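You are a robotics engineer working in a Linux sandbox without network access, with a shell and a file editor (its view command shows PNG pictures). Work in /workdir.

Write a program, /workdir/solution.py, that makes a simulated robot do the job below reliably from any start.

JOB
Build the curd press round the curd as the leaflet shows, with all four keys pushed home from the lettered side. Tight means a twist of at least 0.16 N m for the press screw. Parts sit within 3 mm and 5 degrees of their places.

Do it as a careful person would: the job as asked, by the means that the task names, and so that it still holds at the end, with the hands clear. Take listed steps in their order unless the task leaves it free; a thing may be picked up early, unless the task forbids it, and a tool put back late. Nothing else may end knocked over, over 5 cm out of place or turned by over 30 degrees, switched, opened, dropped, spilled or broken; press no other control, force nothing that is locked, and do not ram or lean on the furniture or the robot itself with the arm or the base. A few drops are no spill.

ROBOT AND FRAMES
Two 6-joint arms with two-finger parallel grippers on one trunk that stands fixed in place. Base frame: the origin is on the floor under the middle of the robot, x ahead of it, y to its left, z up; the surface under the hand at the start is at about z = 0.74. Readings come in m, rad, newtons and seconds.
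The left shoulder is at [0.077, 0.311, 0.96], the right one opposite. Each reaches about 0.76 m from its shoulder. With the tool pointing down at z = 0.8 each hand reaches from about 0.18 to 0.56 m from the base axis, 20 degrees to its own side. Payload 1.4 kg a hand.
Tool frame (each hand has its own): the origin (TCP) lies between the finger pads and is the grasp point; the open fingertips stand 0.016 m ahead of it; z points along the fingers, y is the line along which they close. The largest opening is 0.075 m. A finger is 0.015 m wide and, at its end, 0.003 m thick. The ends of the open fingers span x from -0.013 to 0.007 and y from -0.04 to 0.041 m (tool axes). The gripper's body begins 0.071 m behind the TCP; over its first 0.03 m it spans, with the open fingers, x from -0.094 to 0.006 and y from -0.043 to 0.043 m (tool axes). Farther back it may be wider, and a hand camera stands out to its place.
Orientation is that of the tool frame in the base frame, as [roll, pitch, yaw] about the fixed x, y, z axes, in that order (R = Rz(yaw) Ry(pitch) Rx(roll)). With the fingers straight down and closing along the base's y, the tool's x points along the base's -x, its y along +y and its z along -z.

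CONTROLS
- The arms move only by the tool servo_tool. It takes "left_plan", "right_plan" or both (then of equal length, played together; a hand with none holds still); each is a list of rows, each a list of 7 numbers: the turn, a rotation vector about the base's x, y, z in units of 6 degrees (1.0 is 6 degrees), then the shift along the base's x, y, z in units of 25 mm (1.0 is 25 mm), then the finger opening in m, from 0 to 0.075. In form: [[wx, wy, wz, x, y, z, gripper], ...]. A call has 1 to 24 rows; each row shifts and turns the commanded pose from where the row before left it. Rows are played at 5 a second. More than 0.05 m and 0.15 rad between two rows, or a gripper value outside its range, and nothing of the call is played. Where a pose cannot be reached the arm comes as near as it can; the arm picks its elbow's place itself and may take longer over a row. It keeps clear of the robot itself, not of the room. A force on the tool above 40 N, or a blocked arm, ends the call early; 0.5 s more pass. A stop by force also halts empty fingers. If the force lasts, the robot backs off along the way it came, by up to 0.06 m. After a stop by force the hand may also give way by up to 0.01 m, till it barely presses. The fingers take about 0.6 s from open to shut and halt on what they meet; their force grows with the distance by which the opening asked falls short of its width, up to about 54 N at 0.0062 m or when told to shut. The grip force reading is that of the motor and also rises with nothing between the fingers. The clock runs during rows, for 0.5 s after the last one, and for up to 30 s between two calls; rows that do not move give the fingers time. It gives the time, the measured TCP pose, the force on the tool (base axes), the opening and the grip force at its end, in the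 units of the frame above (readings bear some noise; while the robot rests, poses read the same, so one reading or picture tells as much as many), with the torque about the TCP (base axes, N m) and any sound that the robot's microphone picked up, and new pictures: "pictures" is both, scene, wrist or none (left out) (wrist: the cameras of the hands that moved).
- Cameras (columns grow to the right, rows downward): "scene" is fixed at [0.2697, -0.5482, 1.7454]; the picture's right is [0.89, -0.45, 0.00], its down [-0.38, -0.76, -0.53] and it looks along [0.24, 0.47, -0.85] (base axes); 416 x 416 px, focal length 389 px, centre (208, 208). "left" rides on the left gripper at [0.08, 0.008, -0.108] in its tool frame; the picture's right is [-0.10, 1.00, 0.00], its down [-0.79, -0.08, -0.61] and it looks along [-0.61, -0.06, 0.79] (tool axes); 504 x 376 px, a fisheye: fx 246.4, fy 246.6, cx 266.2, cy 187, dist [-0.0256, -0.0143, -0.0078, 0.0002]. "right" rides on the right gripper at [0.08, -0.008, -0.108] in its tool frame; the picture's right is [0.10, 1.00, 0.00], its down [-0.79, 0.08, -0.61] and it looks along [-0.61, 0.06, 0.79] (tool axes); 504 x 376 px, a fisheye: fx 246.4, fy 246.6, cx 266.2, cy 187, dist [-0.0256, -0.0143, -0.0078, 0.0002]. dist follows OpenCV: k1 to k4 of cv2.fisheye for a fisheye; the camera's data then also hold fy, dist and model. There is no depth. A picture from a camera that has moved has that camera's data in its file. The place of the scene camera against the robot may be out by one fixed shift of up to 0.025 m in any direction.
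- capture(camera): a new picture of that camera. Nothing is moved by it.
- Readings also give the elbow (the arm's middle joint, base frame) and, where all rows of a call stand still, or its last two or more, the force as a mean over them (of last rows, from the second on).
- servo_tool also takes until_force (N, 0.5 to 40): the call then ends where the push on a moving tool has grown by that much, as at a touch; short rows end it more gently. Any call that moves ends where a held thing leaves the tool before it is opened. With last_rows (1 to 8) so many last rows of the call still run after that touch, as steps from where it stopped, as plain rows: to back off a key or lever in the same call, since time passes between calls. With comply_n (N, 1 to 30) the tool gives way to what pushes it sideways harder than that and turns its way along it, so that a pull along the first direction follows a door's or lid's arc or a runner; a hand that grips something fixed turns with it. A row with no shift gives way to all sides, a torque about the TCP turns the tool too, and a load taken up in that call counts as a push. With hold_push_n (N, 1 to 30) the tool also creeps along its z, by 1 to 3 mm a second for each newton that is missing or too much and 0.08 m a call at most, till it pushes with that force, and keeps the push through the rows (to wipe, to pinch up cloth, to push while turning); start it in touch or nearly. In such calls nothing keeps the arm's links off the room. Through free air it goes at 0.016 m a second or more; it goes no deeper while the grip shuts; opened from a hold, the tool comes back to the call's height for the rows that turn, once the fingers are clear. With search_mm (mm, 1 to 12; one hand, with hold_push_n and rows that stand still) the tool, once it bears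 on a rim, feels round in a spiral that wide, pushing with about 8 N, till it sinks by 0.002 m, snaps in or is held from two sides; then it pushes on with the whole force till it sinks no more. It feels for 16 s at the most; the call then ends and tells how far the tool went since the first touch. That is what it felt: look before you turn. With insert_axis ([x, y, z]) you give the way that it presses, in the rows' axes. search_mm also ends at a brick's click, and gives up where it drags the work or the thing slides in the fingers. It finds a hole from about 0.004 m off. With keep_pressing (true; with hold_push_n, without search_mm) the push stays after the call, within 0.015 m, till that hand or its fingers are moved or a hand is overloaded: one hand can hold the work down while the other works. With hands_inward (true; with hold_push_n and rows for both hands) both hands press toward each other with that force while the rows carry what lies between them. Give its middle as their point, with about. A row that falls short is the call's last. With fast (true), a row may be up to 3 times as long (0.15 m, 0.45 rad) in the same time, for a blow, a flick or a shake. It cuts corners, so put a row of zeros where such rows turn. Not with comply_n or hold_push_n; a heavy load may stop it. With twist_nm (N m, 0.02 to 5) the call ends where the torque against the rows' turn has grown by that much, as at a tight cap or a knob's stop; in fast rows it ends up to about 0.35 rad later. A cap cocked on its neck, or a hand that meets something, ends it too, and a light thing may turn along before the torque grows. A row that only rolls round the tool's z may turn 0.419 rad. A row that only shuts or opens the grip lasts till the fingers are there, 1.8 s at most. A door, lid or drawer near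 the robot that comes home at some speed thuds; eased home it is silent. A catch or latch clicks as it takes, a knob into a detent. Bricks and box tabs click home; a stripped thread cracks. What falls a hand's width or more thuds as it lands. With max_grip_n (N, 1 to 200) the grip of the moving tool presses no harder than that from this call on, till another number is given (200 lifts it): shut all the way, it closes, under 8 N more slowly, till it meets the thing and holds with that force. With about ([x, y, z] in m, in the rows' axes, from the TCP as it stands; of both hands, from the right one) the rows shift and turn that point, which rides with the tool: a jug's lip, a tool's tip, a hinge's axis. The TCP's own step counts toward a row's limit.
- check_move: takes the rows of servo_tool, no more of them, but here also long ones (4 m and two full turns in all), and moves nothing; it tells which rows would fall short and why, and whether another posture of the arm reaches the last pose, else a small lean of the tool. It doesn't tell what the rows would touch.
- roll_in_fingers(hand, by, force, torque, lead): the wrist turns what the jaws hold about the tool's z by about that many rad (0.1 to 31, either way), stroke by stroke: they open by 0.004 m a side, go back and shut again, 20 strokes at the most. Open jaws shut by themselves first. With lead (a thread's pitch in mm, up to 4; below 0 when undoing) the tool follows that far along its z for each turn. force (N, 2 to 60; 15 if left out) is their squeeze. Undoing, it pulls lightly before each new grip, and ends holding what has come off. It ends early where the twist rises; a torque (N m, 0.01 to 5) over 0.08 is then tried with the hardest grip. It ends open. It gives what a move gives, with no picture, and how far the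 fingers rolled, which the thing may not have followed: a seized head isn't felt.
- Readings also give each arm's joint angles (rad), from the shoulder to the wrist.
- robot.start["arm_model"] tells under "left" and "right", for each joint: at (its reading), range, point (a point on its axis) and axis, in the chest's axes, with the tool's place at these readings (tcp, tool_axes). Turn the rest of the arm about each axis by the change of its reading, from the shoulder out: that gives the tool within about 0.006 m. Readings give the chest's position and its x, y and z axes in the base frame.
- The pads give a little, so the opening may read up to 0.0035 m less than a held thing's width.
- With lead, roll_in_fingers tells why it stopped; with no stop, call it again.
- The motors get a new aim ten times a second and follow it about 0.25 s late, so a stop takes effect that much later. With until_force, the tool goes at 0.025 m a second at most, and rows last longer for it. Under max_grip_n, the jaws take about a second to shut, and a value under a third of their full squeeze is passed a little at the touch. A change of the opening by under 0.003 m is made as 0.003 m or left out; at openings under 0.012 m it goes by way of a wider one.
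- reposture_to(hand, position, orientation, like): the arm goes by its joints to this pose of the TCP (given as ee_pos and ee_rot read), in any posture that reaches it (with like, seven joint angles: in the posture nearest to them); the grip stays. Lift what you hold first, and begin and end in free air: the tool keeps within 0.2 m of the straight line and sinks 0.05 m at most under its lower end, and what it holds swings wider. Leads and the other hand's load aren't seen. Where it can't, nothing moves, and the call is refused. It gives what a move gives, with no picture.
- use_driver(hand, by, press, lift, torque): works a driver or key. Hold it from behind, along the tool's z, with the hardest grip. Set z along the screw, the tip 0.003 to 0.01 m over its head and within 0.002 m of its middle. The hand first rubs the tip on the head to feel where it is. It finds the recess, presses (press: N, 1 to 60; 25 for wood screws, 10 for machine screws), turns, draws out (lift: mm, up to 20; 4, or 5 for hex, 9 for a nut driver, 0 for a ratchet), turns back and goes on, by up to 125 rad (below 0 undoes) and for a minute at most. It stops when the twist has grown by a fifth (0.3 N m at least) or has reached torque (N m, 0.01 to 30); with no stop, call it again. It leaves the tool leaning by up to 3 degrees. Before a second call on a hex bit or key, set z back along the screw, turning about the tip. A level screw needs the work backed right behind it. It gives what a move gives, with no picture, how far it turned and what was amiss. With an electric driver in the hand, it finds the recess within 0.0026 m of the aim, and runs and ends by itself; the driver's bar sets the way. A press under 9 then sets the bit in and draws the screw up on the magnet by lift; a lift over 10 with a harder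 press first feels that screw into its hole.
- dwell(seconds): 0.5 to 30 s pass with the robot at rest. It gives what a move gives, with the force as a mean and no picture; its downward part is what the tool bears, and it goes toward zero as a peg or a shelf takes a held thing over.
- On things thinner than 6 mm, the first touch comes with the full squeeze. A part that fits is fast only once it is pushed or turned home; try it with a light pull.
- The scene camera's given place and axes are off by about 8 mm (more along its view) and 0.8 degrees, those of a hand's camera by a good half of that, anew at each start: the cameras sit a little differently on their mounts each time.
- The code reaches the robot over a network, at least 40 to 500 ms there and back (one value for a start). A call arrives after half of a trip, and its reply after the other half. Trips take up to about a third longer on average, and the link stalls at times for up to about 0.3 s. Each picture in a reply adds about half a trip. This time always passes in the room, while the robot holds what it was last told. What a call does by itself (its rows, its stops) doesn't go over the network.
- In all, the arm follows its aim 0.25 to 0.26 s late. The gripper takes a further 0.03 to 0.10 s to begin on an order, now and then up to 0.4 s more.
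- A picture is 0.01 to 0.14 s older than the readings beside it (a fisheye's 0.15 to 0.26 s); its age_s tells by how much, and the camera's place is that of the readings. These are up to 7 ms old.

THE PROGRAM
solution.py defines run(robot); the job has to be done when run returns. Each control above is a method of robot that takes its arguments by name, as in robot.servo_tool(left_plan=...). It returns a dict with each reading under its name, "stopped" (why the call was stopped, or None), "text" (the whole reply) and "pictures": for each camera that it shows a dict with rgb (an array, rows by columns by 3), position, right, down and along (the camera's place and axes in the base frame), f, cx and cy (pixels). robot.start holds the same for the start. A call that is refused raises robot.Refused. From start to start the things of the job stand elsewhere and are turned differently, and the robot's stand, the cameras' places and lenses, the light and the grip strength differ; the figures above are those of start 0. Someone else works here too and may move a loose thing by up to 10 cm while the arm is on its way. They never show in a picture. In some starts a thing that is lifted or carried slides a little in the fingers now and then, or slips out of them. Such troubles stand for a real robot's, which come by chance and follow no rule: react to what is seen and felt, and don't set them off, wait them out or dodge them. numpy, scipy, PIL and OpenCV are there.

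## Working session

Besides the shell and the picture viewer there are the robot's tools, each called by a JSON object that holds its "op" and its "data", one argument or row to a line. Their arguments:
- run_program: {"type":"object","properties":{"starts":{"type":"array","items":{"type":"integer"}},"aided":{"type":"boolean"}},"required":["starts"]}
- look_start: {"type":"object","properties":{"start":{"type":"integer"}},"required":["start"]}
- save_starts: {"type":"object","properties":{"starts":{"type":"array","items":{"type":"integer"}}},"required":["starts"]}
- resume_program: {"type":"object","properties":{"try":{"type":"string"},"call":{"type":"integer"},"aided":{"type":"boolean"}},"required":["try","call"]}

Start 0 reads:
time: 0.0
left_ee_pos: [0.2643, 0.4646, 1.0071]
left_ee_rot: [3.126, 0.0, 3.14]
left_contact_force: [1.0, 0.7, 0.8]
left_ft_torque: [0.01, -0.03, 0.03]
left_gripper_width: 0.0751
left_gripper_force: 0.0
left_joint angles: [-0.578, 0.093, 0.0, 1.62, 1.421, 1.585, -0.578]
left_elbow: [0.097, 0.3239, 1.2228]
right_ee_pos: [0.3063, -0.1395, 0.9775]
right_ee_rot: [3.138, 0.014, -3.141]
right_contact_force: [0.1, -1.4, -0.5]
right_ft_torque: [0.0, -0.01, -0.01]
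right_gripper_width: 0.0751
right_gripper_force: 0.0
right_joint angles: [0.506, 0.215, 0.0, 1.595, 1.318, 1.574, 0.506]
right_elbow: [0.1271, -0.2629, 1.2181]
chest position: [0.0001, -0.0, 0.9601]
chest axes: [[1.0, -0.0002, 0.0], [0.0002, 1.0, 0.0], [0.0, 0.0, 1.0]]
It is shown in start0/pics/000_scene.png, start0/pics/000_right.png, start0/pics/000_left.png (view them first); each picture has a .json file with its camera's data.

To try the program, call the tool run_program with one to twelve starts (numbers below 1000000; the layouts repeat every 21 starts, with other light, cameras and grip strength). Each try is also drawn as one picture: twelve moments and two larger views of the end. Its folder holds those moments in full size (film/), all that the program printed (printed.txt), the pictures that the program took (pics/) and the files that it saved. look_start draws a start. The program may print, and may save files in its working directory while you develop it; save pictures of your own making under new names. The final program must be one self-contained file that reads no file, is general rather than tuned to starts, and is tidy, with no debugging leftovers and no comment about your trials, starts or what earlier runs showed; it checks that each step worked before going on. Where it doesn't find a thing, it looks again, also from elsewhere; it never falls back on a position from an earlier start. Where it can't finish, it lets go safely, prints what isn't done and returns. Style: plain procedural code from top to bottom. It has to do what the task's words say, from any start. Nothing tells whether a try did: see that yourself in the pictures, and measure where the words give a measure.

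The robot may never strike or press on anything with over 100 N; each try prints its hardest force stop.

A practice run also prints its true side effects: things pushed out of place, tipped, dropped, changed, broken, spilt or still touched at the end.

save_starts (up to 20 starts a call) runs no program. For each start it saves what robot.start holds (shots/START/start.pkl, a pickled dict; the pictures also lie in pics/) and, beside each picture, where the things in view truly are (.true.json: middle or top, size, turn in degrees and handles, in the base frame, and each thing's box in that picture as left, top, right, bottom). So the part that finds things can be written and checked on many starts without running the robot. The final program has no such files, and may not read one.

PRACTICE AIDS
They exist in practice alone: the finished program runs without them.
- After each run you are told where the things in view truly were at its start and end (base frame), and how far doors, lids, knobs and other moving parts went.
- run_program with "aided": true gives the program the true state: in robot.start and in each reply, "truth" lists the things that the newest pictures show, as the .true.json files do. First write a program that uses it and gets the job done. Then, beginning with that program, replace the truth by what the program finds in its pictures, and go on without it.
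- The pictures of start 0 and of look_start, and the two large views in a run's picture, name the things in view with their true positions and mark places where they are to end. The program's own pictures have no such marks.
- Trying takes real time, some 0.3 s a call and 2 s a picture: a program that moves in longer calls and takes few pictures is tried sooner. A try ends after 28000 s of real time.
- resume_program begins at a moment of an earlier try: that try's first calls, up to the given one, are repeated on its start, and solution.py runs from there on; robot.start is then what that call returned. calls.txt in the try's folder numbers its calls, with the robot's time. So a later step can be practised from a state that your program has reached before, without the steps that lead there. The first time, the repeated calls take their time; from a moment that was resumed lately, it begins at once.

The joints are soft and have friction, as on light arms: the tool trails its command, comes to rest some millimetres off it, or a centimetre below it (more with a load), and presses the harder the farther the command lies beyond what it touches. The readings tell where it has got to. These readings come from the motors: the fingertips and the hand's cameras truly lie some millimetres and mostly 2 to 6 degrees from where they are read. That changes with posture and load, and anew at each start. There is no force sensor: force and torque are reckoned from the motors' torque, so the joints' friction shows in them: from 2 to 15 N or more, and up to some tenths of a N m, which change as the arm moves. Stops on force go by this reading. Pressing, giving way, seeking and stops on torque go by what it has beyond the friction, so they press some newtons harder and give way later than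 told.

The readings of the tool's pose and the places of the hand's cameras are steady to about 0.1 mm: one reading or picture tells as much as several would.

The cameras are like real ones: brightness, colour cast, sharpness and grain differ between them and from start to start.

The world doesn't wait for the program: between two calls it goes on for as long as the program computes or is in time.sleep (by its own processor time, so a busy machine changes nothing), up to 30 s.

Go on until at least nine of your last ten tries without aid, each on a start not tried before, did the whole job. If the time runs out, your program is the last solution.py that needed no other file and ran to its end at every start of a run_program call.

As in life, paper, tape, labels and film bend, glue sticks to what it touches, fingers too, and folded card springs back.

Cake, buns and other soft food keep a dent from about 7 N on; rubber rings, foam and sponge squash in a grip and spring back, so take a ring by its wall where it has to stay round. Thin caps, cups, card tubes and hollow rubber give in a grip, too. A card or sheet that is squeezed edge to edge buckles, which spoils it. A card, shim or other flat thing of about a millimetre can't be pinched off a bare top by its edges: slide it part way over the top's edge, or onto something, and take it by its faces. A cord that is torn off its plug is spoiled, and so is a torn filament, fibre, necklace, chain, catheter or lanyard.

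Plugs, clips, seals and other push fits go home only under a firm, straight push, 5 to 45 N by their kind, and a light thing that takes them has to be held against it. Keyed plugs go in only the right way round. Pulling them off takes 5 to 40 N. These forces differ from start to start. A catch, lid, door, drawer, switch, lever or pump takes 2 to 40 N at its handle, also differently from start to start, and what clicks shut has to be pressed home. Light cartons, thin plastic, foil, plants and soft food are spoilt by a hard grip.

```bash
cd /workdir; ls -laR . | head -50; cat start0/pics/*.json; nproc; free -g; python3 -V; pip list 2>/dev/null
```

```text
.:
total 16
drwxr-xr-x  4 agent agent 4096 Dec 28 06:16 .
drwxr-xr-x 22 root  root  4096 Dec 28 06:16 ..
drwxr-xr-x  2 agent agent 4096 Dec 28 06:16 pics
drwxr-xr-x  3 agent agent 4096 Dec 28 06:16 start0

./pics:
total 8
drwxr-xr-x 2 agent agent 4096 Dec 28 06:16 .
drwxr-xr-x 4 agent agent 4096 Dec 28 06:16 ..

./start0:
total 12
drwxr-xr-x 3 agent agent 4096 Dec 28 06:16 .
drwxr-xr-x 4 agent agent 4096 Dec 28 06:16 ..
drwxr-xr-x 2 agent agent 4096 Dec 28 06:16 pics

./start0/pics:
total 904
drwxr-xr-x 2 agent agent   4096 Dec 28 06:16 .
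drwxr-xr-x 3 agent agent   4096 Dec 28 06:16 ..
-rw-r--r-- 1 agent agent    276 Jan  1  1970 000_left.json
-rw-r--r-- 1 agent agent 283129 Jan  1  1970 000_left.png
-rw-r--r-- 1 agent agent    276 Jan  1  1970 000_right.json
-rw-r--r-- 1 agent agent 305409 Jan  1  1970 000_right.png
-rw-r--r-- 1 agent agent    199 Jan  1  1970 000_scene.json
-rw-r--r-- 1 agent agent 307619 Jan  1  1970 000_scene.png
{"position": [0.1848, 0.4702, 1.1154], "right": [0.0994, 0.9949, 0.016], "down": [0.7876, -0.0885, 0.6097], "along": [0.6081, -0.0481, -0.7925], "f": 246.4, "cx": 266.2, "cy": 187.0, "fy": 246.6, "dist": [-0.0256, -0.0143, -0.0078, 0.0002], "model": "fisheye", "age_s": 0.244}{"position": [0.2258, -0.1486, 1.084], "right": [-0.0964, 0.9954, 0.0028], "down": [0.7793, 0.0738, 0.6223], "along": [0.6191, 0.0622, -0.7828], "f": 246.4, "cx": 266.2, "cy": 187.0, "fy": 246.6, "dist": [-0.0256, -0.0143, -0.0078, 0.0002], "model": "fisheye", "age_s": 0.227}{"position": [0.2697, -0.5482, 1.7454], "right": [0.8948, -0.4466, 0.0], "down": [-0.3794, -0.7603, -0.5273], "along": [0.2355, 0.4718, -0.8497], "f": 389.0, "cx": 208.0, "cy": 208.0, "age_s": 0.073}2
               total        used        free      shared  buff/cache   available
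Mem:               3           0           3           0           0           3
Swap:              0           0           0
Python 3.13.15
```

View /workdir/start0/pics/000_scene.png

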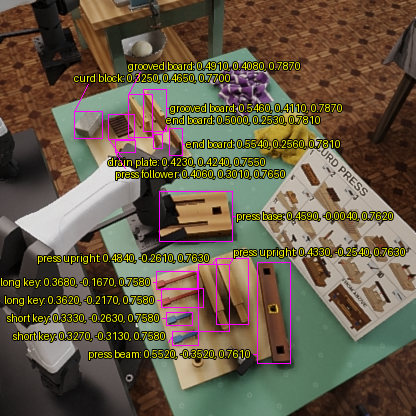

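View /workdir/start0/pics/000_right.png

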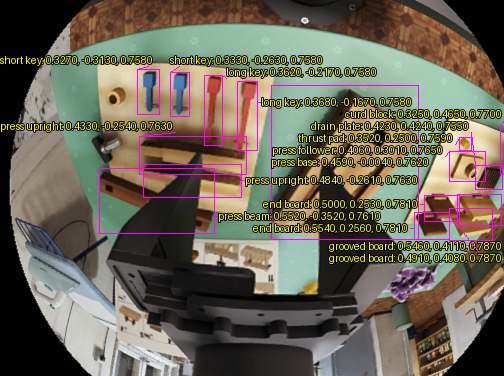

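View /workdir/start0/pics/000_left.png

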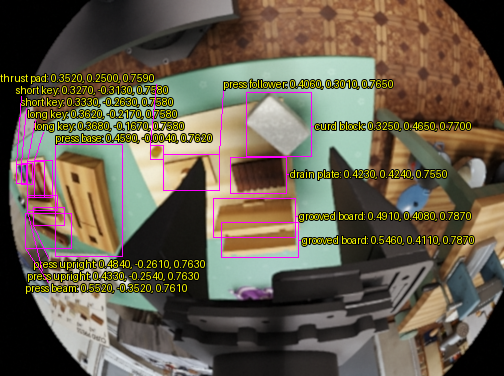

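{"op": "save_starts", "data": {
  "starts": [0,1,2,3,4,5,6,7,8,9,10,11,12,13,14,15,16,17,18,19]
}}

```text
shots/0: start.pkl, pics/000_scene.true.json, pics/000_right.true.json, pics/000_left.true.json
shots/1: start.pkl, pics/000_scene.true.json, pics/000_right.true.json, pics/000_left.true.json
shots/2: start.pkl, pics/000_scene.true.json, pics/000_right.true.json, pics/000_left.true.json
shots/3: start.pkl, pics/000_scene.true.json, pics/000_right.true.json, pics/000_left.true.json
shots/4: start.pkl, pics/000_scene.true.json, pics/000_right.true.json, pics/000_left.true.json
shots/5: start.pkl, pics/000_scene.true.json, pics/000_right.true.json, pics/000_left.true.json
shots/6: start.pkl, pics/000_scene.true.json, pics/000_right.true.json, pics/000_left.true.json
shots/7: start.pkl, pics/000_scene.true.json, pics/000_right.true.json, pics/000_left.true.json
shots/8: start.pkl, pics/000_scene.true.json, pics/000_right.true.json, pics/000_left.true.json
shots/9: start.pkl, pics/000_scene.true.json, pics/000_right.true.json, pics/000_left.true.json
shots/10: start.pkl, pics/000_scene.true.json, pics/000_right.true.json, pics/000_left.true.json
shots/11: start.pkl, pics/000_scene.true.json, pics/000_right.true.json, pics/000_left.true.json
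shots/12: start.pkl, pics/000_scene.true.json, pics/000_right.true.json, pics/000_left.true.json
shots/13: start.pkl, pics/000_scene.true.json, pics/000_right.true.json, pics/000_left.true.json
shots/14: start.pkl, pics/000_scene.true.json, pics/000_right.true.json, pics/000_left.true.json
shots/15: start.pkl, pics/000_scene.true.json, pics/000_right.true.json, pics/000_left.true.json
shots/16: start.pkl, pics/000_scene.true.json, pics/000_right.true.json, pics/000_left.true.json
shots/17: start.pkl, pics/000_scene.true.json, pics/000_right.true.json, pics/000_left.true.json
shots/18: start.pkl, pics/000_scene.true.json, pics/000_right.true.json, pics/000_left.true.json
shots/19: start.pkl, pics/000_scene.true.json, pics/000_right.true.json, pics/000_left.true.json
```

{"op": "look_start", "data": {
  "start": 1
}}

```text
time: 0.0
left_ee_pos: [0.3218, 0.2278, 0.9752]
left_ee_rot: [-3.135, -0.002, -3.142]
left_contact_force: [0.4, -1.2, -0.1]
left_ft_torque: [-0.01, 0.02, 0.02]
left_gripper_width: 0.075
left_gripper_force: 0.1
left_joint angles: [0.229, 0.161, 0.0, 1.672, 1.311, 1.564, 0.229]
left_elbow: [0.1208, 0.286, 1.2211]
right_ee_pos: [0.2768, -0.4376, 0.9729]
right_ee_rot: [-3.129, -0.003, 3.14]
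right_contact_force: [0.1, -0.1, 0.4]
right_ft_torque: [-0.01, 0.01, 0.0]
right_gripper_width: 0.075
right_gripper_force: 0.0
right_joint angles: [-0.478, 0.086, 0.0, 1.765, 1.288, 1.585, -0.476]
right_elbow: [0.0979, -0.32, 1.2229]
chest position: [0.0002, -0.0001, 0.96]
chest axes: [[1.0, -0.0002, 0.0], [0.0002, 1.0, 0.0], [0.0, 0.0, 1.0]]
pictures: runs/002_start1/pics/000_scene.png, runs/002_start1/pics/000_right.png, runs/002_start1/pics/000_left.png
```

View /workdir/runs/002_start1/pics/000_scene.png

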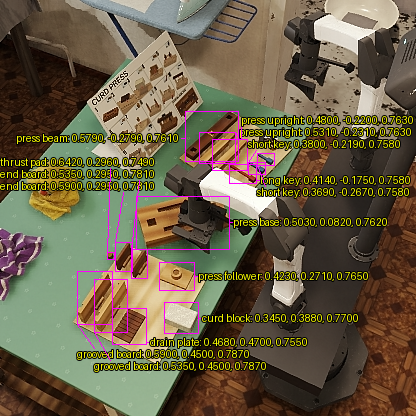

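```bash
cd /workdir; mkdir -p dev tmp; cat > dev/sheet.py <<'EOF'
import sys
from PIL import Image
def sheet(files,out,cols=3,scale=1):
    ims=[Image.open(f).convert('RGB') for f in files]
    w=max(i.width for i in ims);h=max(i.height for i in ims)
    w=int(w*scale);h=int(h*scale)
    rows=(len(ims)+cols-1)//cols
    S=Image.new('RGB',(w*cols,h*rows))
    for k,i in enumerate(ims):
        S.paste(i.resize((int(i.width*scale),int(i.height*scale)),Image.LANCZOS),((k%cols)*w,(k//cols)*h))
    S.save(out)
if __name__=='__main__':
    sheet(sys.argv[4:],sys.argv[1],int(sys.argv[2]),float(sys.argv[3]))
EOF
python3 dev/sheet.py tmp/a.png 4 1 shots/{0..11}/pics/000_scene.png
python3 dev/sheet.py tmp/b.png 4 1 shots/{12..19}/pics/000_scene.png
python3 dev/sheet.py tmp/c.png 1 3 shots/0/pics/000_scene.png
python3 - <<'EOF'
import json,pickle
for s in range(20):
    T={}
    L=[]
    for c in ['scene','left','right']:
        for t in json.load(open(f'shots/{s}/pics/000_{c}.true.json'))['things']:
            k=(t['name'],tuple(t['centre']))
            T[k]=t
    if s<3:
        print('==',s)
        for k in sorted(T): 
            t=T[k];print({a:b for a,b in t.items() if a!='box'})
    else:
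        d=pickle.load(open(f'shots/{s}/start.pkl','rb'))
        print(s,len(T),[(t['name'],t['centre'],t['yaw']) for t in T.values() if t['name'] in('press base','press screw','curd block','press beam')],d['scene']['position'])
EOF
```

```text
== 0
{'name': 'curd block', 'centre': [0.325, 0.465, 0.77], 'size': [0.084, 0.054, 0.04], 'yaw': 42.0, 'tilt': 0, 'foot_top_z': [0.75, 0.79]}
{'name': 'drain plate', 'centre': [0.423, 0.424, 0.755], 'size': [0.088, 0.057, 0.011], 'yaw': -87.0, 'tilt': 0, 'foot_top_z': [0.75, 0.761]}
{'name': 'end board', 'centre': [0.5, 0.253, 0.781], 'size': [0.07, 0.01, 0.062], 'yaw': -87.0, 'tilt': 0, 'foot_top_z': [0.75, 0.812]}
{'name': 'end board', 'centre': [0.554, 0.256, 0.781], 'size': [0.07, 0.01, 0.062], 'yaw': -87.0, 'tilt': 0, 'foot_top_z': [0.75, 0.812]}
{'name': 'grooved board', 'centre': [0.491, 0.408, 0.787], 'size': [0.14, 0.014, 0.074], 'yaw': -87.0, 'tilt': 0, 'foot_top_z': [0.75, 0.824]}
{'name': 'grooved board', 'centre': [0.546, 0.411, 0.787], 'size': [0.14, 0.014, 0.074], 'yaw': -87.0, 'tilt': 0, 'foot_top_z': [0.75, 0.824]}
{'name': 'long key', 'centre': [0.362, -0.217, 0.758], 'size': [0.016, 0.016, 0.11], 'yaw': -97.0, 'tilt': 90, 'foot_top_z': [0.75, 0.766]}
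{'name': 'long key', 'centre': [0.368, -0.167, 0.758], 'size': [0.016, 0.016, 0.11], 'yaw': -97.0, 'tilt': 90, 'foot_top_z': [0.75, 0.766]}
{'name': 'press base', 'centre': [0.459, -0.004, 0.762], 'size': [0.27, 0.13, 0.045], 'yaw': -20.0, 'tilt': 0, 'foot_top_z': [0.74, 0.785]}
{'name': 'press beam', 'centre': [0.552, -0.352, 0.761], 'size': [0.25, 0.04, 0.022], 'yaw': 68.0, 'tilt': 0, 'foot_top_z': [0.75, 0.772]}
{'name': 'press follower', 'centre': [0.406, 0.301, 0.765], 'size': [0.088, 0.059, 0.031], 'yaw': -87.0, 'tilt': 0, 'foot_top_z': [0.75, 0.781]}
{'name': 'press upright', 'centre': [0.433, -0.254, 0.763], 'size': [0.026, 0.026, 0.178], 'yaw': 99.0, 'tilt': 90, 'foot_top_z': [0.75, 0.776]}
{'name': 'press upright', 'centre': [0.484, -0.261, 0.763], 'size': [0.026, 0.026, 0.178], 'yaw': 99.0, 'tilt': 90, 'foot_top_z': [0.75, 0.776]}
{'name': 'short key', 'centre': [0.327, -0.313, 0.758], 'size': [0.016, 0.016, 0.064], 'yaw': -97.0, 'tilt': 90, 'foot_top_z': [0.75, 0.766]}
{'name': 'short key', 'centre': [0.333, -0.263, 0.758], 'size': [0.016, 0.016, 0.064], 'yaw': -97.0, 'tilt': 90, 'foot_top_z': [0.75, 0.766]}
{'name': 'thrust pad', 'centre': [0.352, 0.25, 0.759], 'size': [0.018, 0.018, 0.019], 'yaw': -32.0, 'tilt': 0, 'foot_top_z': [0.75, 0.769]}
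== 1
{'name': 'curd block', 'centre': [0.345, 0.388, 0.77], 'size': [0.084, 0.054, 0.04], 'yaw': 3.0, 'tilt': 0, 'foot_top_z': [0.75, 0.79]}
{'name': 'drain plate', 'centre': [0.468, 0.47, 0.755], 'size': [0.088, 0.057, 0.011], 'yaw': -90.0, 'tilt': 0, 'foot_top_z': [0.75, 0.761]}
{'name': 'end board', 'centre': [0.535, 0.295, 0.781], 'size': [0.07, 0.01, 0.062], 'yaw': -90.0, 'tilt': 0, 'foot_top_z': [0.75, 0.812]}
{'name': 'end board', 'centre': [0.59, 0.295, 0.781], 'size': [0.07, 0.01, 0.062], 'yaw': -90.0, 'tilt': 0, 'foot_top_z': [0.75, 0.812]}
{'name': 'grooved board', 'centre': [0.535, 0.45, 0.787], 'size': [0.14, 0.014, 0.074], 'yaw': -90.0, 'tilt': 0, 'foot_top_z': [0.75, 0.824]}
{'name': 'grooved board', 'centre': [0.59, 0.45, 0.787], 'size': [0.14, 0.014, 0.074], 'yaw': -90.0, 'tilt': 0, 'foot_top_z': [0.75, 0.824]}
{'name': 'long key', 'centre': [0.414, -0.175, 0.758], 'size': [0.016, 0.016, 0.11], 'yaw': -103.0, 'tilt': 90, 'foot_top_z': [0.75, 0.766]}
{'name': 'long key', 'centre': [0.425, -0.126, 0.758], 'size': [0.016, 0.016, 0.11], 'yaw': -103.0, 'tilt': 90, 'foot_top_z': [0.75, 0.766]}
{'name': 'press base', 'centre': [0.503, 0.082, 0.762], 'size': [0.27, 0.13, 0.045], 'yaw': 44.0, 'tilt': 0, 'foot_top_z': [0.74, 0.785]}
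{'name': 'press beam', 'centre': [0.579, -0.279, 0.761], 'size': [0.25, 0.04, 0.022], 'yaw': -103.0, 'tilt': 0, 'foot_top_z': [0.75, 0.772]}
{'name': 'press follower', 'centre': [0.423, 0.271, 0.765], 'size': [0.088, 0.059, 0.031], 'yaw': 3.0, 'tilt': 0, 'foot_top_z': [0.75, 0.781]}
{'name': 'press upright', 'centre': [0.48, -0.22, 0.763], 'size': [0.026, 0.026, 0.178], 'yaw': 89.0, 'tilt': 90, 'foot_top_z': [0.75, 0.776]}
{'name': 'press upright', 'centre': [0.531, -0.231, 0.763], 'size': [0.026, 0.026, 0.178], 'yaw': 89.0, 'tilt': 90, 'foot_top_z': [0.75, 0.776]}
{'name': 'short key', 'centre': [0.369, -0.267, 0.758], 'size': [0.016, 0.016, 0.064], 'yaw': -103.0, 'tilt': 90, 'foot_top_z': [0.75, 0.766]}
{'name': 'short key', 'centre': [0.38, -0.219, 0.758], 'size': [0.016, 0.016, 0.064], 'yaw': -103.0, 'tilt': 90, 'foot_top_z': [0.75, 0.766]}
{'name': 'thrust pad', 'centre': [0.642, 0.296, 0.749], 'size': [0.018, 0.018, 0.019], 'yaw': 61.0, 'tilt': 0, 'foot_top_z': [0.74, 0.759]}
== 2
{'name': 'curd block', 'centre': [0.366, 0.372, 0.77], 'size': [0.084, 0.054, 0.04], 'yaw': 23.0, 'tilt': 0, 'foot_top_z': [0.75, 0.79]}
{'name': 'drain plate', 'centre': [0.49, 0.343, 0.755], 'size': [0.088, 0.057, 0.011], 'yaw': -95.0, 'tilt': 0, 'foot_top_z': [0.75, 0.761]}
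{'name': 'end board', 'centre': [0.541, 0.162, 0.781], 'size': [0.07, 0.01, 0.062], 'yaw': -95.0, 'tilt': 0, 'foot_top_z': [0.75, 0.812]}
{'name': 'end board', 'centre': [0.596, 0.157, 0.781], 'size': [0.07, 0.01, 0.062], 'yaw': -95.0, 'tilt': 0, 'foot_top_z': [0.75, 0.812]}
{'name': 'grooved board', 'centre': [0.555, 0.317, 0.787], 'size': [0.14, 0.014, 0.074], 'yaw': -95.0, 'tilt': 0, 'foot_top_z': [0.75, 0.824]}
{'name': 'grooved board', 'centre': [0.61, 0.312, 0.787], 'size': [0.14, 0.014, 0.074], 'yaw': -95.0, 'tilt': 0, 'foot_top_z': [0.75, 0.824]}
{'name': 'long key', 'centre': [0.435, -0.323, 0.758], 'size': [0.016, 0.016, 0.11], 'yaw': -99.0, 'tilt': 90, 'foot_top_z': [0.75, 0.766]}
{'name': 'long key', 'centre': [0.443, -0.273, 0.758], 'size': [0.016, 0.016, 0.11], 'yaw': -99.0, 'tilt': 90, 'foot_top_z': [0.75, 0.766]}
{'name': 'press base', 'centre': [0.47, -0.054, 0.762], 'size': [0.27, 0.13, 0.045], 'yaw': 27.0, 'tilt': 0, 'foot_top_z': [0.74, 0.785]}
{'name': 'press beam', 'centre': [0.606, -0.416, 0.761], 'size': [0.25, 0.04, 0.022], 'yaw': -99.0, 'tilt': 0, 'foot_top_z': [0.75, 0.772]}
{'name': 'press follower', 'centre': [0.4, 0.127, 0.765], 'size': [0.088, 0.059, 0.031], 'yaw': -25.0, 'tilt': 0, 'foot_top_z': [0.75, 0.781]}
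{'name': 'press upright', 'centre': [0.504, -0.363, 0.763], 'size': [0.026, 0.026, 0.178], 'yaw': 98.0, 'tilt': 90, 'foot_top_z': [0.75, 0.776]}
{'name': 'press upright', 'centre': [0.556, -0.371, 0.763], 'size': [0.026, 0.026, 0.178], 'yaw': 98.0, 'tilt': 90, 'foot_top_z': [0.75, 0.776]}
{'name': 'short key', 'centre': [0.396, -0.418, 0.758], 'size': [0.016, 0.016, 0.064], 'yaw': -99.0, 'tilt': 90, 'foot_top_z': [0.75, 0.766]}
{'name': 'short key', 'centre': [0.404, -0.368, 0.758], 'size': [0.016, 0.016, 0.064], 'yaw': -99.0, 'tilt': 90, 'foot_top_z': [0.75, 0.766]}
{'name': 'thrust pad', 'centre': [0.634, 0.106, 0.749], 'size': [0.018, 0.018, 0.019], 'yaw': 20.0, 'tilt': 0, 'foot_top_z': [0.74, 0.759]}Traceback (most recent call last):
  File "<stdin>", line 15, in <module>
KeyError: 'scene'
```

View /workdir/tmp/a.png

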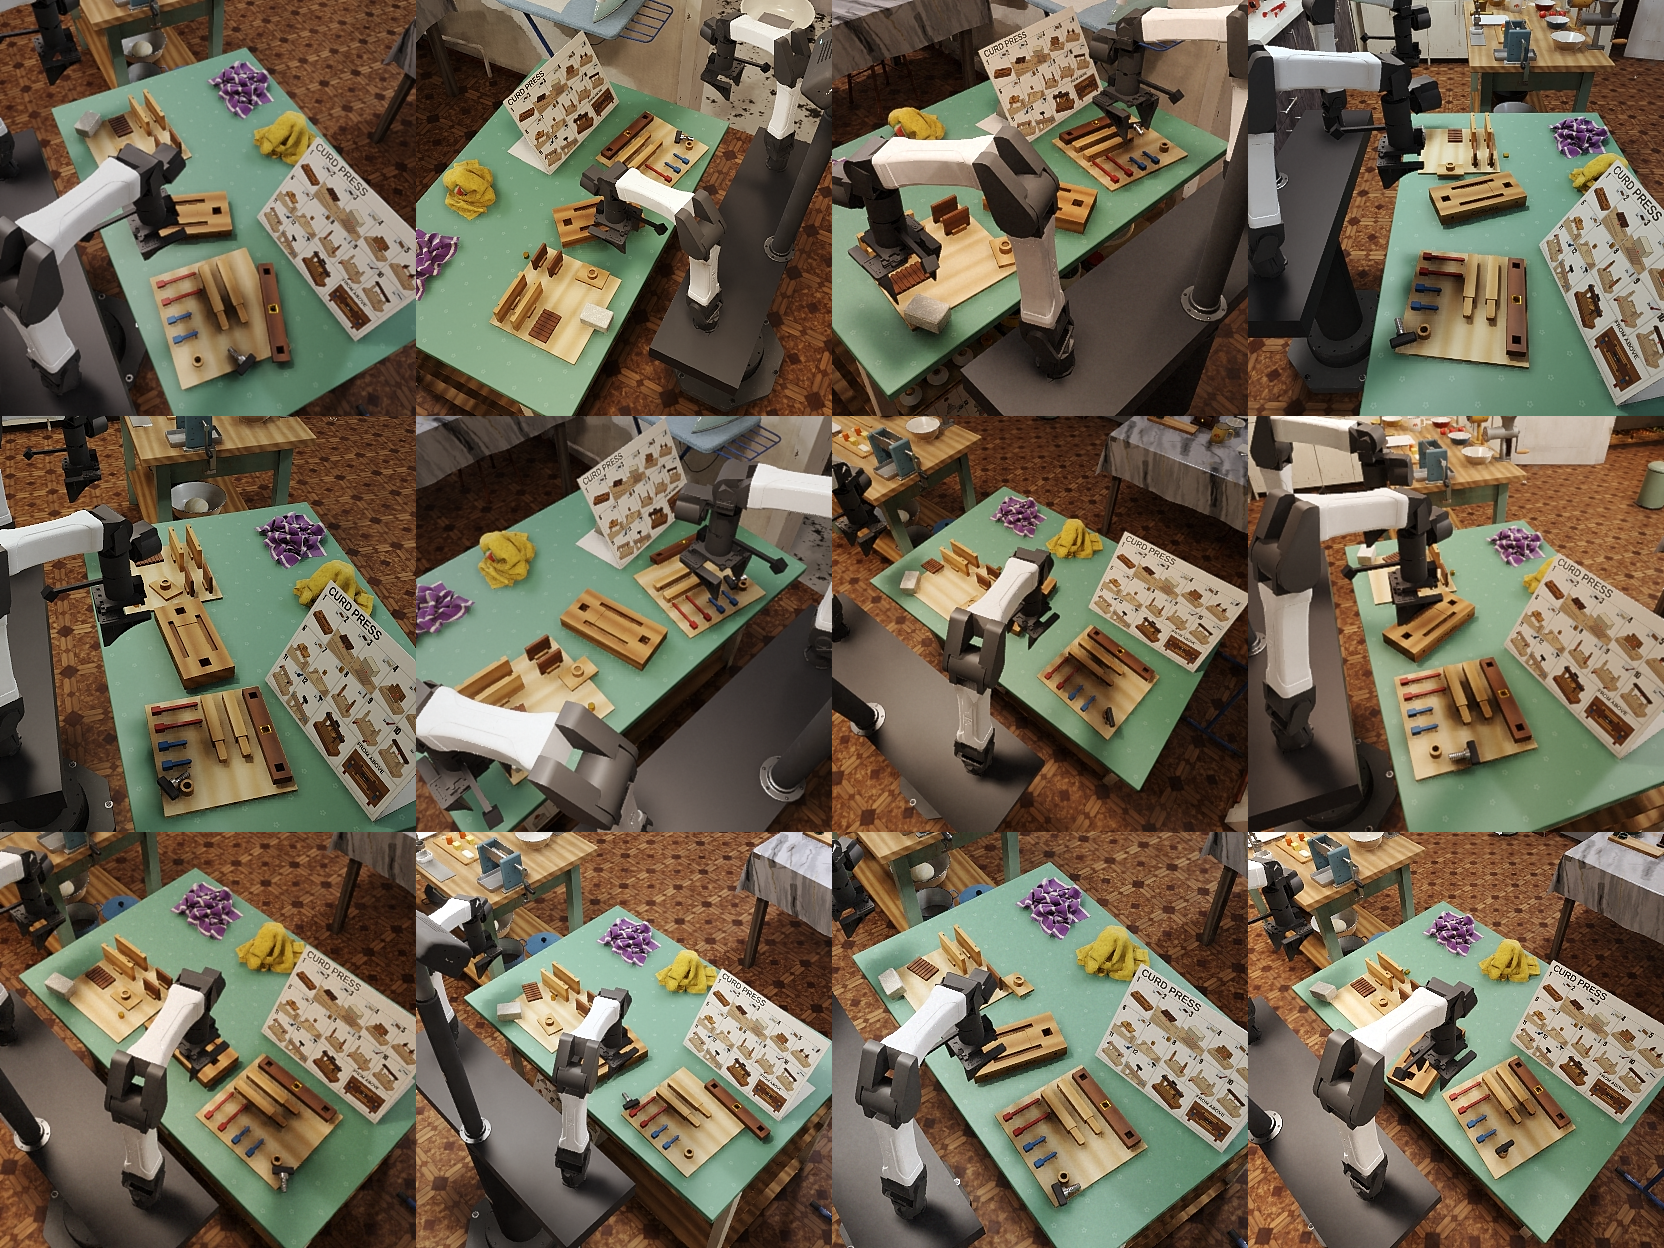

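View /workdir/tmp/c.png

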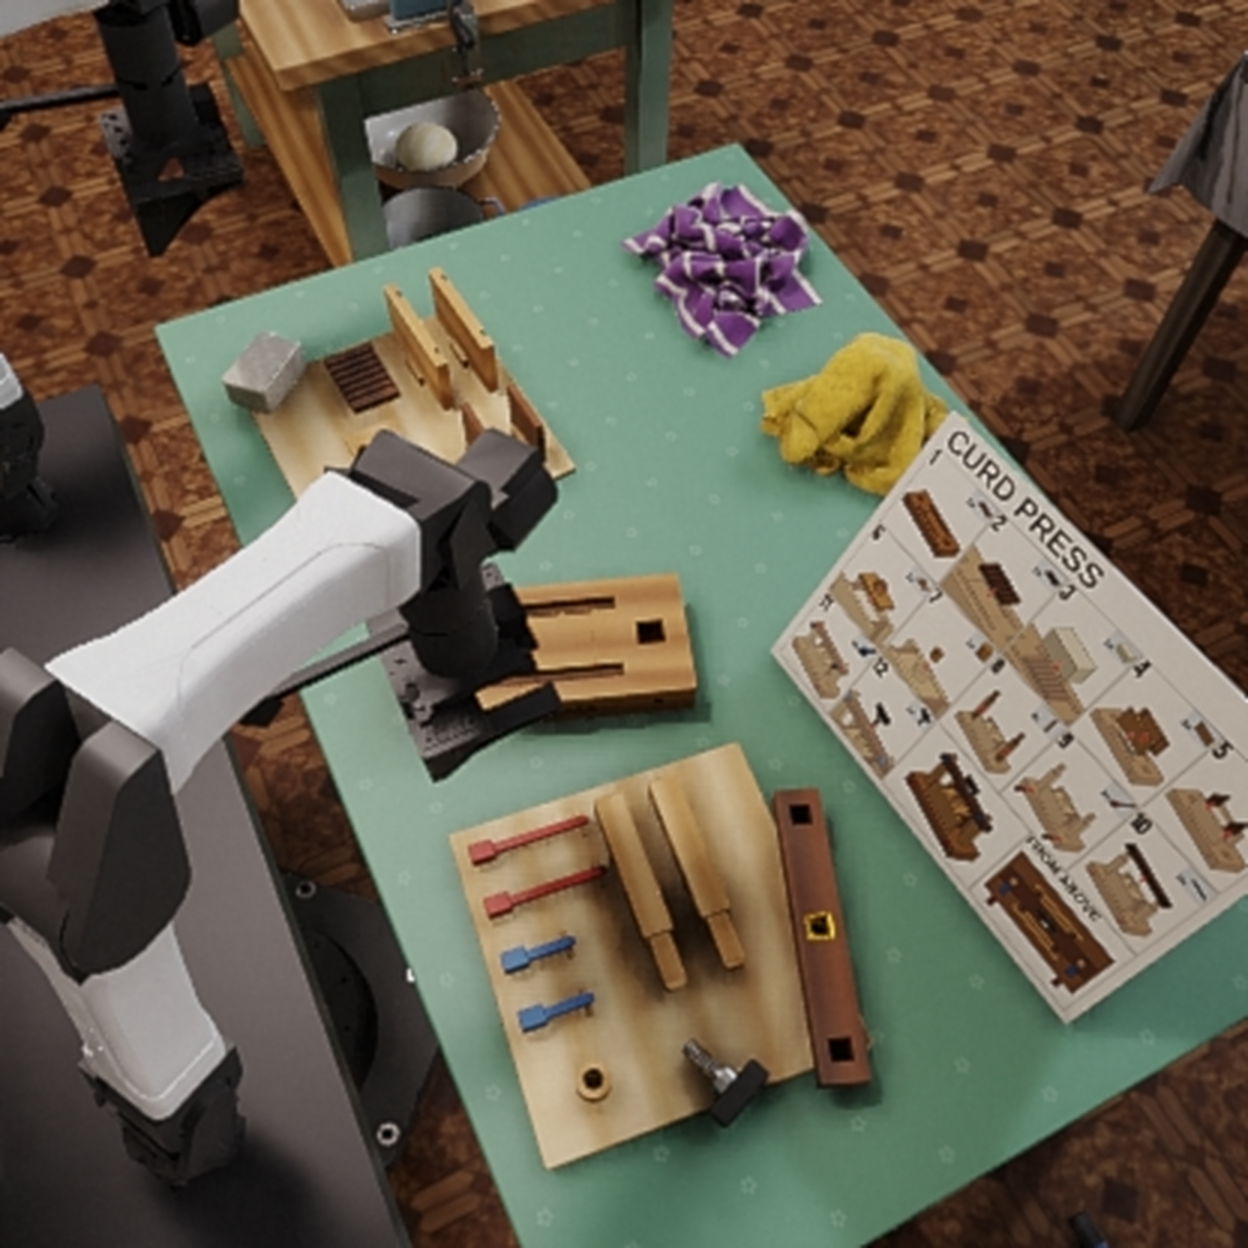

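```bash
cd /workdir; python3 - <<'EOF'
import json,pickle
import numpy as np
R={}
for s in range(20):
    T={}
    for c in ['scene','left','right']:
        for t in json.load(open(f'shots/{s}/pics/000_{c}.true.json'))['things']:
            k=(t['name'],tuple(t['centre']))
            T[k]=t
    for k in sorted(T):
        t=T[k];R.setdefault(t['name'],[]).append((s,t['centre'],t['yaw'],t['tilt'],t['size']))
for n in R:
    print(n,R[n][0][4])
    if n in ('end board','short key','long key','grooved board'):
        seen=set();L=[]
        for r in R[n]:
            if r[0] not in seen: seen.add(r[0]);L.append(r)
    else: L=R[n]
    print('  ',' | '.join(f"{r[0]}: {r[1][0]:.2f},{r[1][1]:.2f},{r[1][2]:.3f} y{r[2]:.0f}"+(f" t{r[3]}" if r[3] not in(0,90) else '') for r in L))
d=pickle.load(open('shots/3/start.pkl','rb'));print(d.keys())
for s in range(20):
    d=pickle.load(open(f'shots/{s}/start.pkl','rb'))
    print(s,d['pictures']['scene']['position'],d['pictures']['scene']['f'],d['pictures']['left']['f'],d['pictures']['left']['cx'],d['pictures']['left']['rgb'].shape,d['pictures']['right']['f'],d['chest position'],d['left_ee_pos'],d['right_ee_pos'])
EOF
```

```text
curd block [0.084, 0.054, 0.04]
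   0: 0.33,0.47,0.770 y42 | 1: 0.34,0.39,0.770 y3 | 2: 0.37,0.37,0.770 y23 | 3: 0.33,0.40,0.767 y-85 t15 | 4: 0.36,0.36,0.770 y-95 | 5: 0.39,0.33,0.770 y-93 | 6: 0.36,0.37,0.770 y-144 | 7: 0.30,0.49,0.770 y70 | 8: 0.30,0.42,0.770 y-75 | 9: 0.34,0.38,0.770 y-36 | 10: 0.33,0.37,0.767 y-95 t15 | 11: 0.35,0.39,0.768 y107 t10 | 12: 0.28,0.44,0.770 y13 | 13: 0.32,0.47,0.770 y-104 | 14: 0.36,0.46,0.770 y-87 | 15: 0.36,0.40,0.770 y-85 | 16: 0.32,0.41,0.770 y74 | 17: 0.37,0.36,0.770 y6 | 18: 0.38,0.36,0.770 y-78 | 19: 0.31,0.44,0.769 y-53 t10
drain plate [0.088, 0.057, 0.011]
   0: 0.42,0.42,0.755 y-87 | 1: 0.47,0.47,0.755 y-90 | 2: 0.49,0.34,0.755 y-95 | 3: 0.47,0.42,0.755 y-90 | 4: 0.47,0.37,0.755 y4 | 5: 0.48,0.32,0.755 y73 | 6: 0.48,0.38,0.755 y85 t12 | 7: 0.41,0.46,0.755 y25 | 8: 0.42,0.37,0.755 y-87 | 9: 0.47,0.41,0.755 y-114 | 10: 0.44,0.38,0.755 y-74 | 11: 0.47,0.32,0.755 y-90 | 12: 0.41,0.43,0.755 y-96 | 13: 0.42,0.42,0.755 y-90 | 14: 0.45,0.42,0.755 y-77 | 15: 0.46,0.38,0.755 y-88 | 16: 0.30,0.26,0.755 y156 | 17: 0.45,0.37,0.755 y-85 | 18: 0.51,0.47,0.755 y-90 | 19: 0.42,0.37,0.755 y-91
end board [0.07, 0.01, 0.062]
   0: 0.50,0.25,0.781 y-87 | 1: 0.54,0.29,0.781 y-90 | 2: 0.54,0.16,0.781 y-95 | 3: 0.54,0.24,0.781 y-90 | 4: 0.56,0.20,0.781 y-89 | 5: 0.53,0.15,0.781 y-93 | 6: 0.54,0.14,0.781 y-90 | 7: 0.48,0.26,0.781 y-92 | 8: 0.49,0.20,0.781 y-87 | 9: 0.54,0.20,0.781 y-90 | 10: 0.54,0.20,0.781 y-90 | 11: 0.54,0.14,0.781 y-90 | 12: 0.46,0.25,0.781 y-96 | 13: 0.48,0.24,0.781 y-90 | 14: 0.53,0.25,0.781 y-86 | 15: 0.53,0.21,0.781 y-88 | 16: 0.49,0.20,0.781 y-89 | 17: 0.56,0.14,0.781 y-88 | 18: 0.57,0.29,0.781 y-90 | 19: 0.49,0.19,0.781 y-91
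grooved board [0.14, 0.014, 0.074]
   0: 0.49,0.41,0.787 y-87 | 1: 0.54,0.45,0.787 y-90 | 2: 0.56,0.32,0.787 y-95 | 3: 0.54,0.40,0.787 y-90 | 4: 0.56,0.35,0.787 y-89 | 5: 0.54,0.31,0.787 y-93 | 6: 0.54,0.30,0.787 y-90 | 7: 0.49,0.41,0.787 y-92 | 8: 0.48,0.36,0.787 y-87 | 9: 0.54,0.35,0.787 y-90 | 10: 0.54,0.35,0.787 y-90 | 11: 0.54,0.30,0.787 y-90 | 12: 0.47,0.41,0.787 y-96 | 13: 0.48,0.40,0.787 y-90 | 14: 0.52,0.41,0.787 y-86 | 15: 0.53,0.36,0.787 y-88 | 16: 0.48,0.36,0.787 y-89 | 17: 0.55,0.30,0.787 y-88 | 18: 0.57,0.45,0.787 y-90 | 19: 0.49,0.35,0.787 y-91
long key [0.016, 0.016, 0.11]
   0: 0.36,-0.22,0.758 y-97 | 1: 0.41,-0.17,0.758 y-103 | 2: 0.43,-0.32,0.758 y-99 | 3: 0.43,-0.24,0.758 y-97 | 4: 0.42,-0.27,0.758 y-92 | 5: 0.40,-0.28,0.758 y-99 | 6: 0.43,-0.33,0.758 y-96 | 7: 0.34,-0.20,0.758 y-92 | 8: 0.38,-0.22,0.758 y-89 | 9: 0.40,-0.28,0.758 y-93 | 10: 0.41,-0.26,0.758 y-93 | 11: 0.42,-0.30,0.758 y-104 | 12: 0.35,-0.18,0.758 y-88 | 13: 0.36,-0.21,0.758 y-90 | 14: 0.41,-0.21,0.758 y-90 | 15: 0.38,-0.24,0.758 y-80 | 16: 0.34,-0.20,0.758 y-89 | 17: 0.41,-0.33,0.758 y-92 | 18: 0.46,-0.17,0.758 y-97 | 19: 0.34,-0.23,0.758 y-82
press base [0.27, 0.13, 0.045]
   0: 0.46,-0.00,0.762 y-20 | 1: 0.50,0.08,0.762 y44 | 2: 0.47,-0.05,0.762 y27 | 3: 0.53,0.04,0.762 y18 | 4: 0.51,-0.02,0.762 y-85 | 5: 0.51,-0.05,0.762 y14 | 6: 0.57,-0.02,0.762 y7 | 7: 0.43,0.04,0.762 y32 | 8: 0.45,-0.02,0.762 y-91 | 9: 0.45,-0.01,0.762 y-11 | 10: 0.50,-0.04,0.762 y-15 | 11: 0.43,-0.08,0.762 y-164 | 12: 0.52,0.06,0.762 y-165 | 13: 0.52,0.03,0.762 y103 | 14: 0.48,0.01,0.762 y168 | 15: 0.51,-0.06,0.762 y6 | 16: 0.47,-0.01,0.762 y-89 | 17: 0.50,-0.08,0.762 y-29 | 18: 0.52,0.08,0.762 y37 | 19: 0.44,-0.05,0.762 y22
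press beam [0.25, 0.04, 0.022]
   0: 0.55,-0.35,0.761 y68 | 1: 0.58,-0.28,0.761 y-103 | 2: 0.61,-0.42,0.761 y-99 | 3: 0.60,-0.33,0.761 y-97 | 4: 0.60,-0.34,0.761 y-92 | 5: 0.60,-0.44,0.757 y81 t19 | 6: 0.60,-0.41,0.761 y-96 | 7: 0.53,-0.27,0.761 y-92 | 8: 0.56,-0.33,0.761 y-89 | 9: 0.60,-0.44,0.761 y-96 | 10: 0.59,-0.33,0.761 y-93 | 11: 0.58,-0.41,0.761 y-104 | 12: 0.54,-0.29,0.761 y-88 | 13: 0.54,-0.28,0.761 y-90 | 14: 0.62,-0.37,0.760 y95 t18 | 15: 0.58,-0.33,0.761 y-80 | 16: 0.56,-0.35,0.761 y-99 | 17: 0.54,-0.50,0.761 y171 | 18: 0.63,-0.26,0.761 y-97 | 19: 0.54,-0.32,0.761 y-82
press follower [0.088, 0.059, 0.031]
   0: 0.41,0.30,0.765 y-87 | 1: 0.42,0.27,0.765 y3 | 2: 0.40,0.13,0.765 y-25 | 3: 0.45,0.19,0.765 y180 | 4: 0.49,0.21,0.765 y-66 | 5: 0.47,0.11,0.765 y89 | 6: 0.44,0.11,0.765 y-7 | 7: 0.41,0.26,0.765 y164 | 8: 0.42,0.25,0.765 y-87 | 9: 0.41,0.24,0.765 y79 | 10: 0.65,0.15,0.761 y95 t11 | 11: 0.47,0.20,0.765 y-90 | 12: 0.31,0.33,0.765 y-117 | 13: 0.41,0.27,0.765 y127 | 14: 0.44,0.29,0.765 y75 | 15: 0.46,0.22,0.765 y-43 | 16: 0.42,0.25,0.765 y-89 | 17: 0.49,0.19,0.765 y-88 | 18: 0.48,0.34,0.765 y-3 | 19: 0.41,0.28,0.765 y4
press upright [0.026, 0.026, 0.178]
   0: 0.43,-0.25,0.763 y99 | 0: 0.48,-0.26,0.763 y99 | 1: 0.48,-0.22,0.763 y89 | 1: 0.53,-0.23,0.763 y89 | 2: 0.50,-0.36,0.763 y98 | 2: 0.56,-0.37,0.763 y98 | 3: 0.50,-0.28,0.763 y90 | 3: 0.55,-0.29,0.763 y90 | 4: 0.49,-0.30,0.763 y96 | 4: 0.55,-0.30,0.763 y96 | 5: 0.47,-0.32,0.763 y89 | 5: 0.52,-0.33,0.763 y89 | 6: 0.50,-0.37,0.763 y93 | 6: 0.55,-0.37,0.763 y93 | 7: 0.42,-0.23,0.763 y101 | 7: 0.47,-0.23,0.763 y101 | 8: 0.45,-0.30,0.763 y100 | 8: 0.50,-0.30,0.763 y100 | 9: 0.47,-0.31,0.763 y101 | 9: 0.53,-0.32,0.763 y101 | 10: 0.48,-0.29,0.763 y96 | 10: 0.53,-0.29,0.763 y96 | 11: 0.49,-0.35,0.763 y86 | 11: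 0.54,-0.36,0.763 y86 | 12: 0.43,-0.26,0.763 y109 | 12: 0.48,-0.26,0.763 y109 | 13: 0.43,-0.24,0.763 y104 | 13: 0.48,-0.24,0.763 y104 | 14: 0.48,-0.24,0.763 y98 | 14: 0.54,-0.24,0.763 y98 | 15: 0.47,-0.31,0.763 y111 | 15: 0.52,-0.30,0.763 y111 | 16: 0.42,-0.27,0.763 y102 | 16: 0.47,-0.27,0.763 y102 | 17: 0.49,-0.36,0.763 y89 | 17: 0.54,-0.36,0.763 y89 | 18: 0.53,-0.21,0.763 y97 | 18: 0.58,-0.21,0.763 y97 | 19: 0.43,-0.30,0.763 y113 | 19: 0.48,-0.29,0.763 y113
short key [0.016, 0.016, 0.064]
   0: 0.33,-0.31,0.758 y-97 | 1: 0.37,-0.27,0.758 y-103 | 2: 0.40,-0.42,0.758 y-99 | 3: 0.39,-0.34,0.758 y-97 | 4: 0.39,-0.37,0.758 y-92 | 5: 0.36,-0.37,0.758 y-99 | 6: 0.39,-0.43,0.758 y-96 | 7: 0.32,-0.30,0.758 y-92 | 8: 0.35,-0.32,0.758 y-89 | 9: 0.37,-0.38,0.758 y-93 | 10: 0.38,-0.36,0.758 y-93 | 11: 0.37,-0.39,0.758 y-104 | 12: 0.33,-0.28,0.758 y-88 | 13: 0.34,-0.31,0.758 y-90 | 14: 0.39,-0.31,0.758 y-90 | 15: 0.38,-0.35,0.758 y-80 | 16: 0.32,-0.30,0.758 y-89 | 17: 0.39,-0.43,0.758 y-92 | 18: 0.42,-0.27,0.758 y-97 | 19: 0.34,-0.34,0.758 y-82
thrust pad [0.018, 0.018, 0.019]
   0: 0.35,0.25,0.759 y-32 | 1: 0.64,0.30,0.749 y61 | 2: 0.63,0.11,0.749 y20 | 3: 0.65,0.29,0.749 y-91 | 4: 0.40,0.17,0.759 y-49 | 5: 0.37,0.15,0.759 y73 | 7: 0.58,0.30,0.749 y137 | 8: 0.37,0.20,0.759 y-3 | 9: 0.51,0.33,0.759 y-175 | 10: 0.39,0.17,0.759 y-148 | 11: 0.64,0.27,0.749 y92 | 12: 0.57,0.19,0.749 y85 | 13: 0.33,0.21,0.759 y-152 | 14: 0.63,0.35,0.749 y101 | 15: 0.38,0.30,0.759 y-106 | 16: 0.41,0.17,0.759 y-167 | 17: 0.40,0.11,0.759 y-8 | 18: 0.52,0.26,0.759 y-10 | 19: 0.31,0.14,0.759 y-77
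press screw [0.056, 0.024, 0.064]
   6: 0.38,-0.50,0.782 y44
dict_keys(['stopped', 'text', 'time', 'left_ee_pos', 'left_ee_rot', 'left_contact_force', 'left_ft_torque', 'left_gripper_width', 'left_gripper_force', 'left_joint angles', 'left_elbow', 'right_ee_pos', 'right_ee_rot', 'right_contact_force', 'right_ft_torque', 'right_gripper_width', 'right_gripper_force', 'right_joint angles', 'right_elbow', 'chest position', 'chest axes', 'pictures', 'arm_model'])
0 [ 0.2697 -0.5482  1.7454] 389.0 246.4 266.2 (376, 504, 3) 246.4 [0.0001, -0.0, 0.9601] [0.2643, 0.4646, 1.0071] [0.3063, -0.1395, 0.9775]
1 [-0.0322  0.9444  2.2789] 571.5 246.4 266.2 (376, 504, 3) 246.4 [0.0002, -0.0001, 0.96] [0.3218, 0.2278, 0.9752] [0.2768, -0.4376, 0.9729]
2 [-0.3208  0.7108  1.7503] 563.0 246.4 266.2 (376, 504, 3) 246.4 [-0.0, -0.0, 0.9601] [0.286, 0.4275, 0.9735] [0.3243, -0.2253, 0.9757]
3 [ 0.4536 -0.8312  1.5121] 370.4 246.4 266.2 (376, 504, 3) 246.4 [0.0001, -0.0001, 0.9601] [0.2595, 0.4651, 0.9738] [0.3074, -0.1228, 0.9753]
4 [ 0.2639 -1.0549  1.8201] 571.5 246.4 266.2 (376, 504, 3) 246.4 [-0.0, 0.0001, 0.96] [0.2739, 0.4502, 0.9739] [0.2916, -0.1651, 0.9958]
5 [-0.0281  0.4077  1.7283] 428.4 246.4 266.2 (376, 504, 3) 246.4 [0.0, -0.0, 0.96] [0.2834, 0.4335, 0.974] [0.2795, -0.1832, 1.0213]
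6 [ 0.0133 -0.5056  1.7453] 324.4 246.4 266.2 (376, 504, 3) 246.4 [0.0001, -0.0, 0.96] [0.2819, 0.4309, 0.9724] [0.345, -0.1964, 0.9755]
7 [ 0.216  -0.7662  1.5152] 373.3 246.4 266.2 (376, 504, 3) 246.4 [-0.0, -0.0001, 0.9599] [0.2908, 0.1649, 1.0171] [0.3109, -0.1204, 0.9754]
8 [-0.0703 -0.6489  2.0134] 502.2 246.4 266.2 (376, 504, 3) 246.4 [0.0, 0.0, 0.9599] [0.2728, 0.4479, 0.9737] [0.2864, -0.1741, 1.0148]
9 [-0.3449 -0.8974  2.2834] 571.5 246.4 266.2 (376, 504, 3) 246.4 [-0.0, -0.0001, 0.9599] [0.277, 0.4404, 0.9742] [0.2987, -0.149, 0.9758]
10 [ 0.0976 -0.7732  2.0426] 535.1 246.4 266.2 (376, 504, 3) 246.4 [-0.0, -0.0002, 0.9599] [0.2742, 0.4482, 0.975] [0.3072, -0.1327, 0.9754]
11 [ 0.0568 -0.5913  1.7365] 353.6 246.4 266.2 (376, 504, 3) 246.4 [0.0001, 0.0, 0.96] [0.2842, 0.4238, 0.9769] [0.3132, -0.2409, 0.9756]
12 [0.0262 0.4911 1.7038] 393.1 246.4 266.2 (376, 504, 3) 246.4 [-0.0, -0.0001, 0.96] [0.3452, 0.1918, 0.9758] [0.2575, -0.0869, 1.0017]
13 [-0.3759  1.04    2.1384] 571.5 246.4 266.2 (376, 504, 3) 246.4 [0.0, -0.0001, 0.96] [0.2559, 0.4691, 0.9744] [0.3165, -0.1072, 0.9755]
14 [0.2544 0.7824 1.5029] 414.2 246.4 266.2 (376, 504, 3) 246.4 [0.0001, -0.0, 0.9601] [0.2627, 0.4636, 0.974] [0.3148, -0.1085, 0.9756]
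15 [-0.0688 -0.9731  2.3045] 571.5 246.4 266.2 (376, 504, 3) 246.4 [-0.0001, 0.0001, 0.9597] [0.2755, 0.4432, 0.9739] [0.2963, -0.1603, 0.975]
16 [0.148  0.2244 1.8693] 417.4 246.4 266.2 (376, 504, 3) 246.4 [0.0001, -0.0001, 0.96] [0.2623, 0.0675, 1.0017] [0.2504, -0.4758, 0.9732]
17 [ 0.2888 -0.3422  1.849 ] 347.4 246.4 266.2 (376, 504, 3) 246.4 [-0.0001, 0.0002, 0.96] [0.291, 0.4158, 0.9741] [0.3359, -0.2731, 0.9755]
18 [0.4203 0.7885 1.499 ] 413.0 246.4 266.2 (376, 504, 3) 246.4 [-0.0001, -0.0001, 0.9601] [0.2444, 0.4861, 1.0078] [0.279, -0.4423, 1.0195]
19 [-0.0347 -0.4431  1.7007] 350.6 246.4 266.2 (376, 504, 3) 246.4 [0.0001, -0.0001, 0.96] [0.2767, 0.4419, 0.9741] [0.2928, -0.1623, 0.9755]
```

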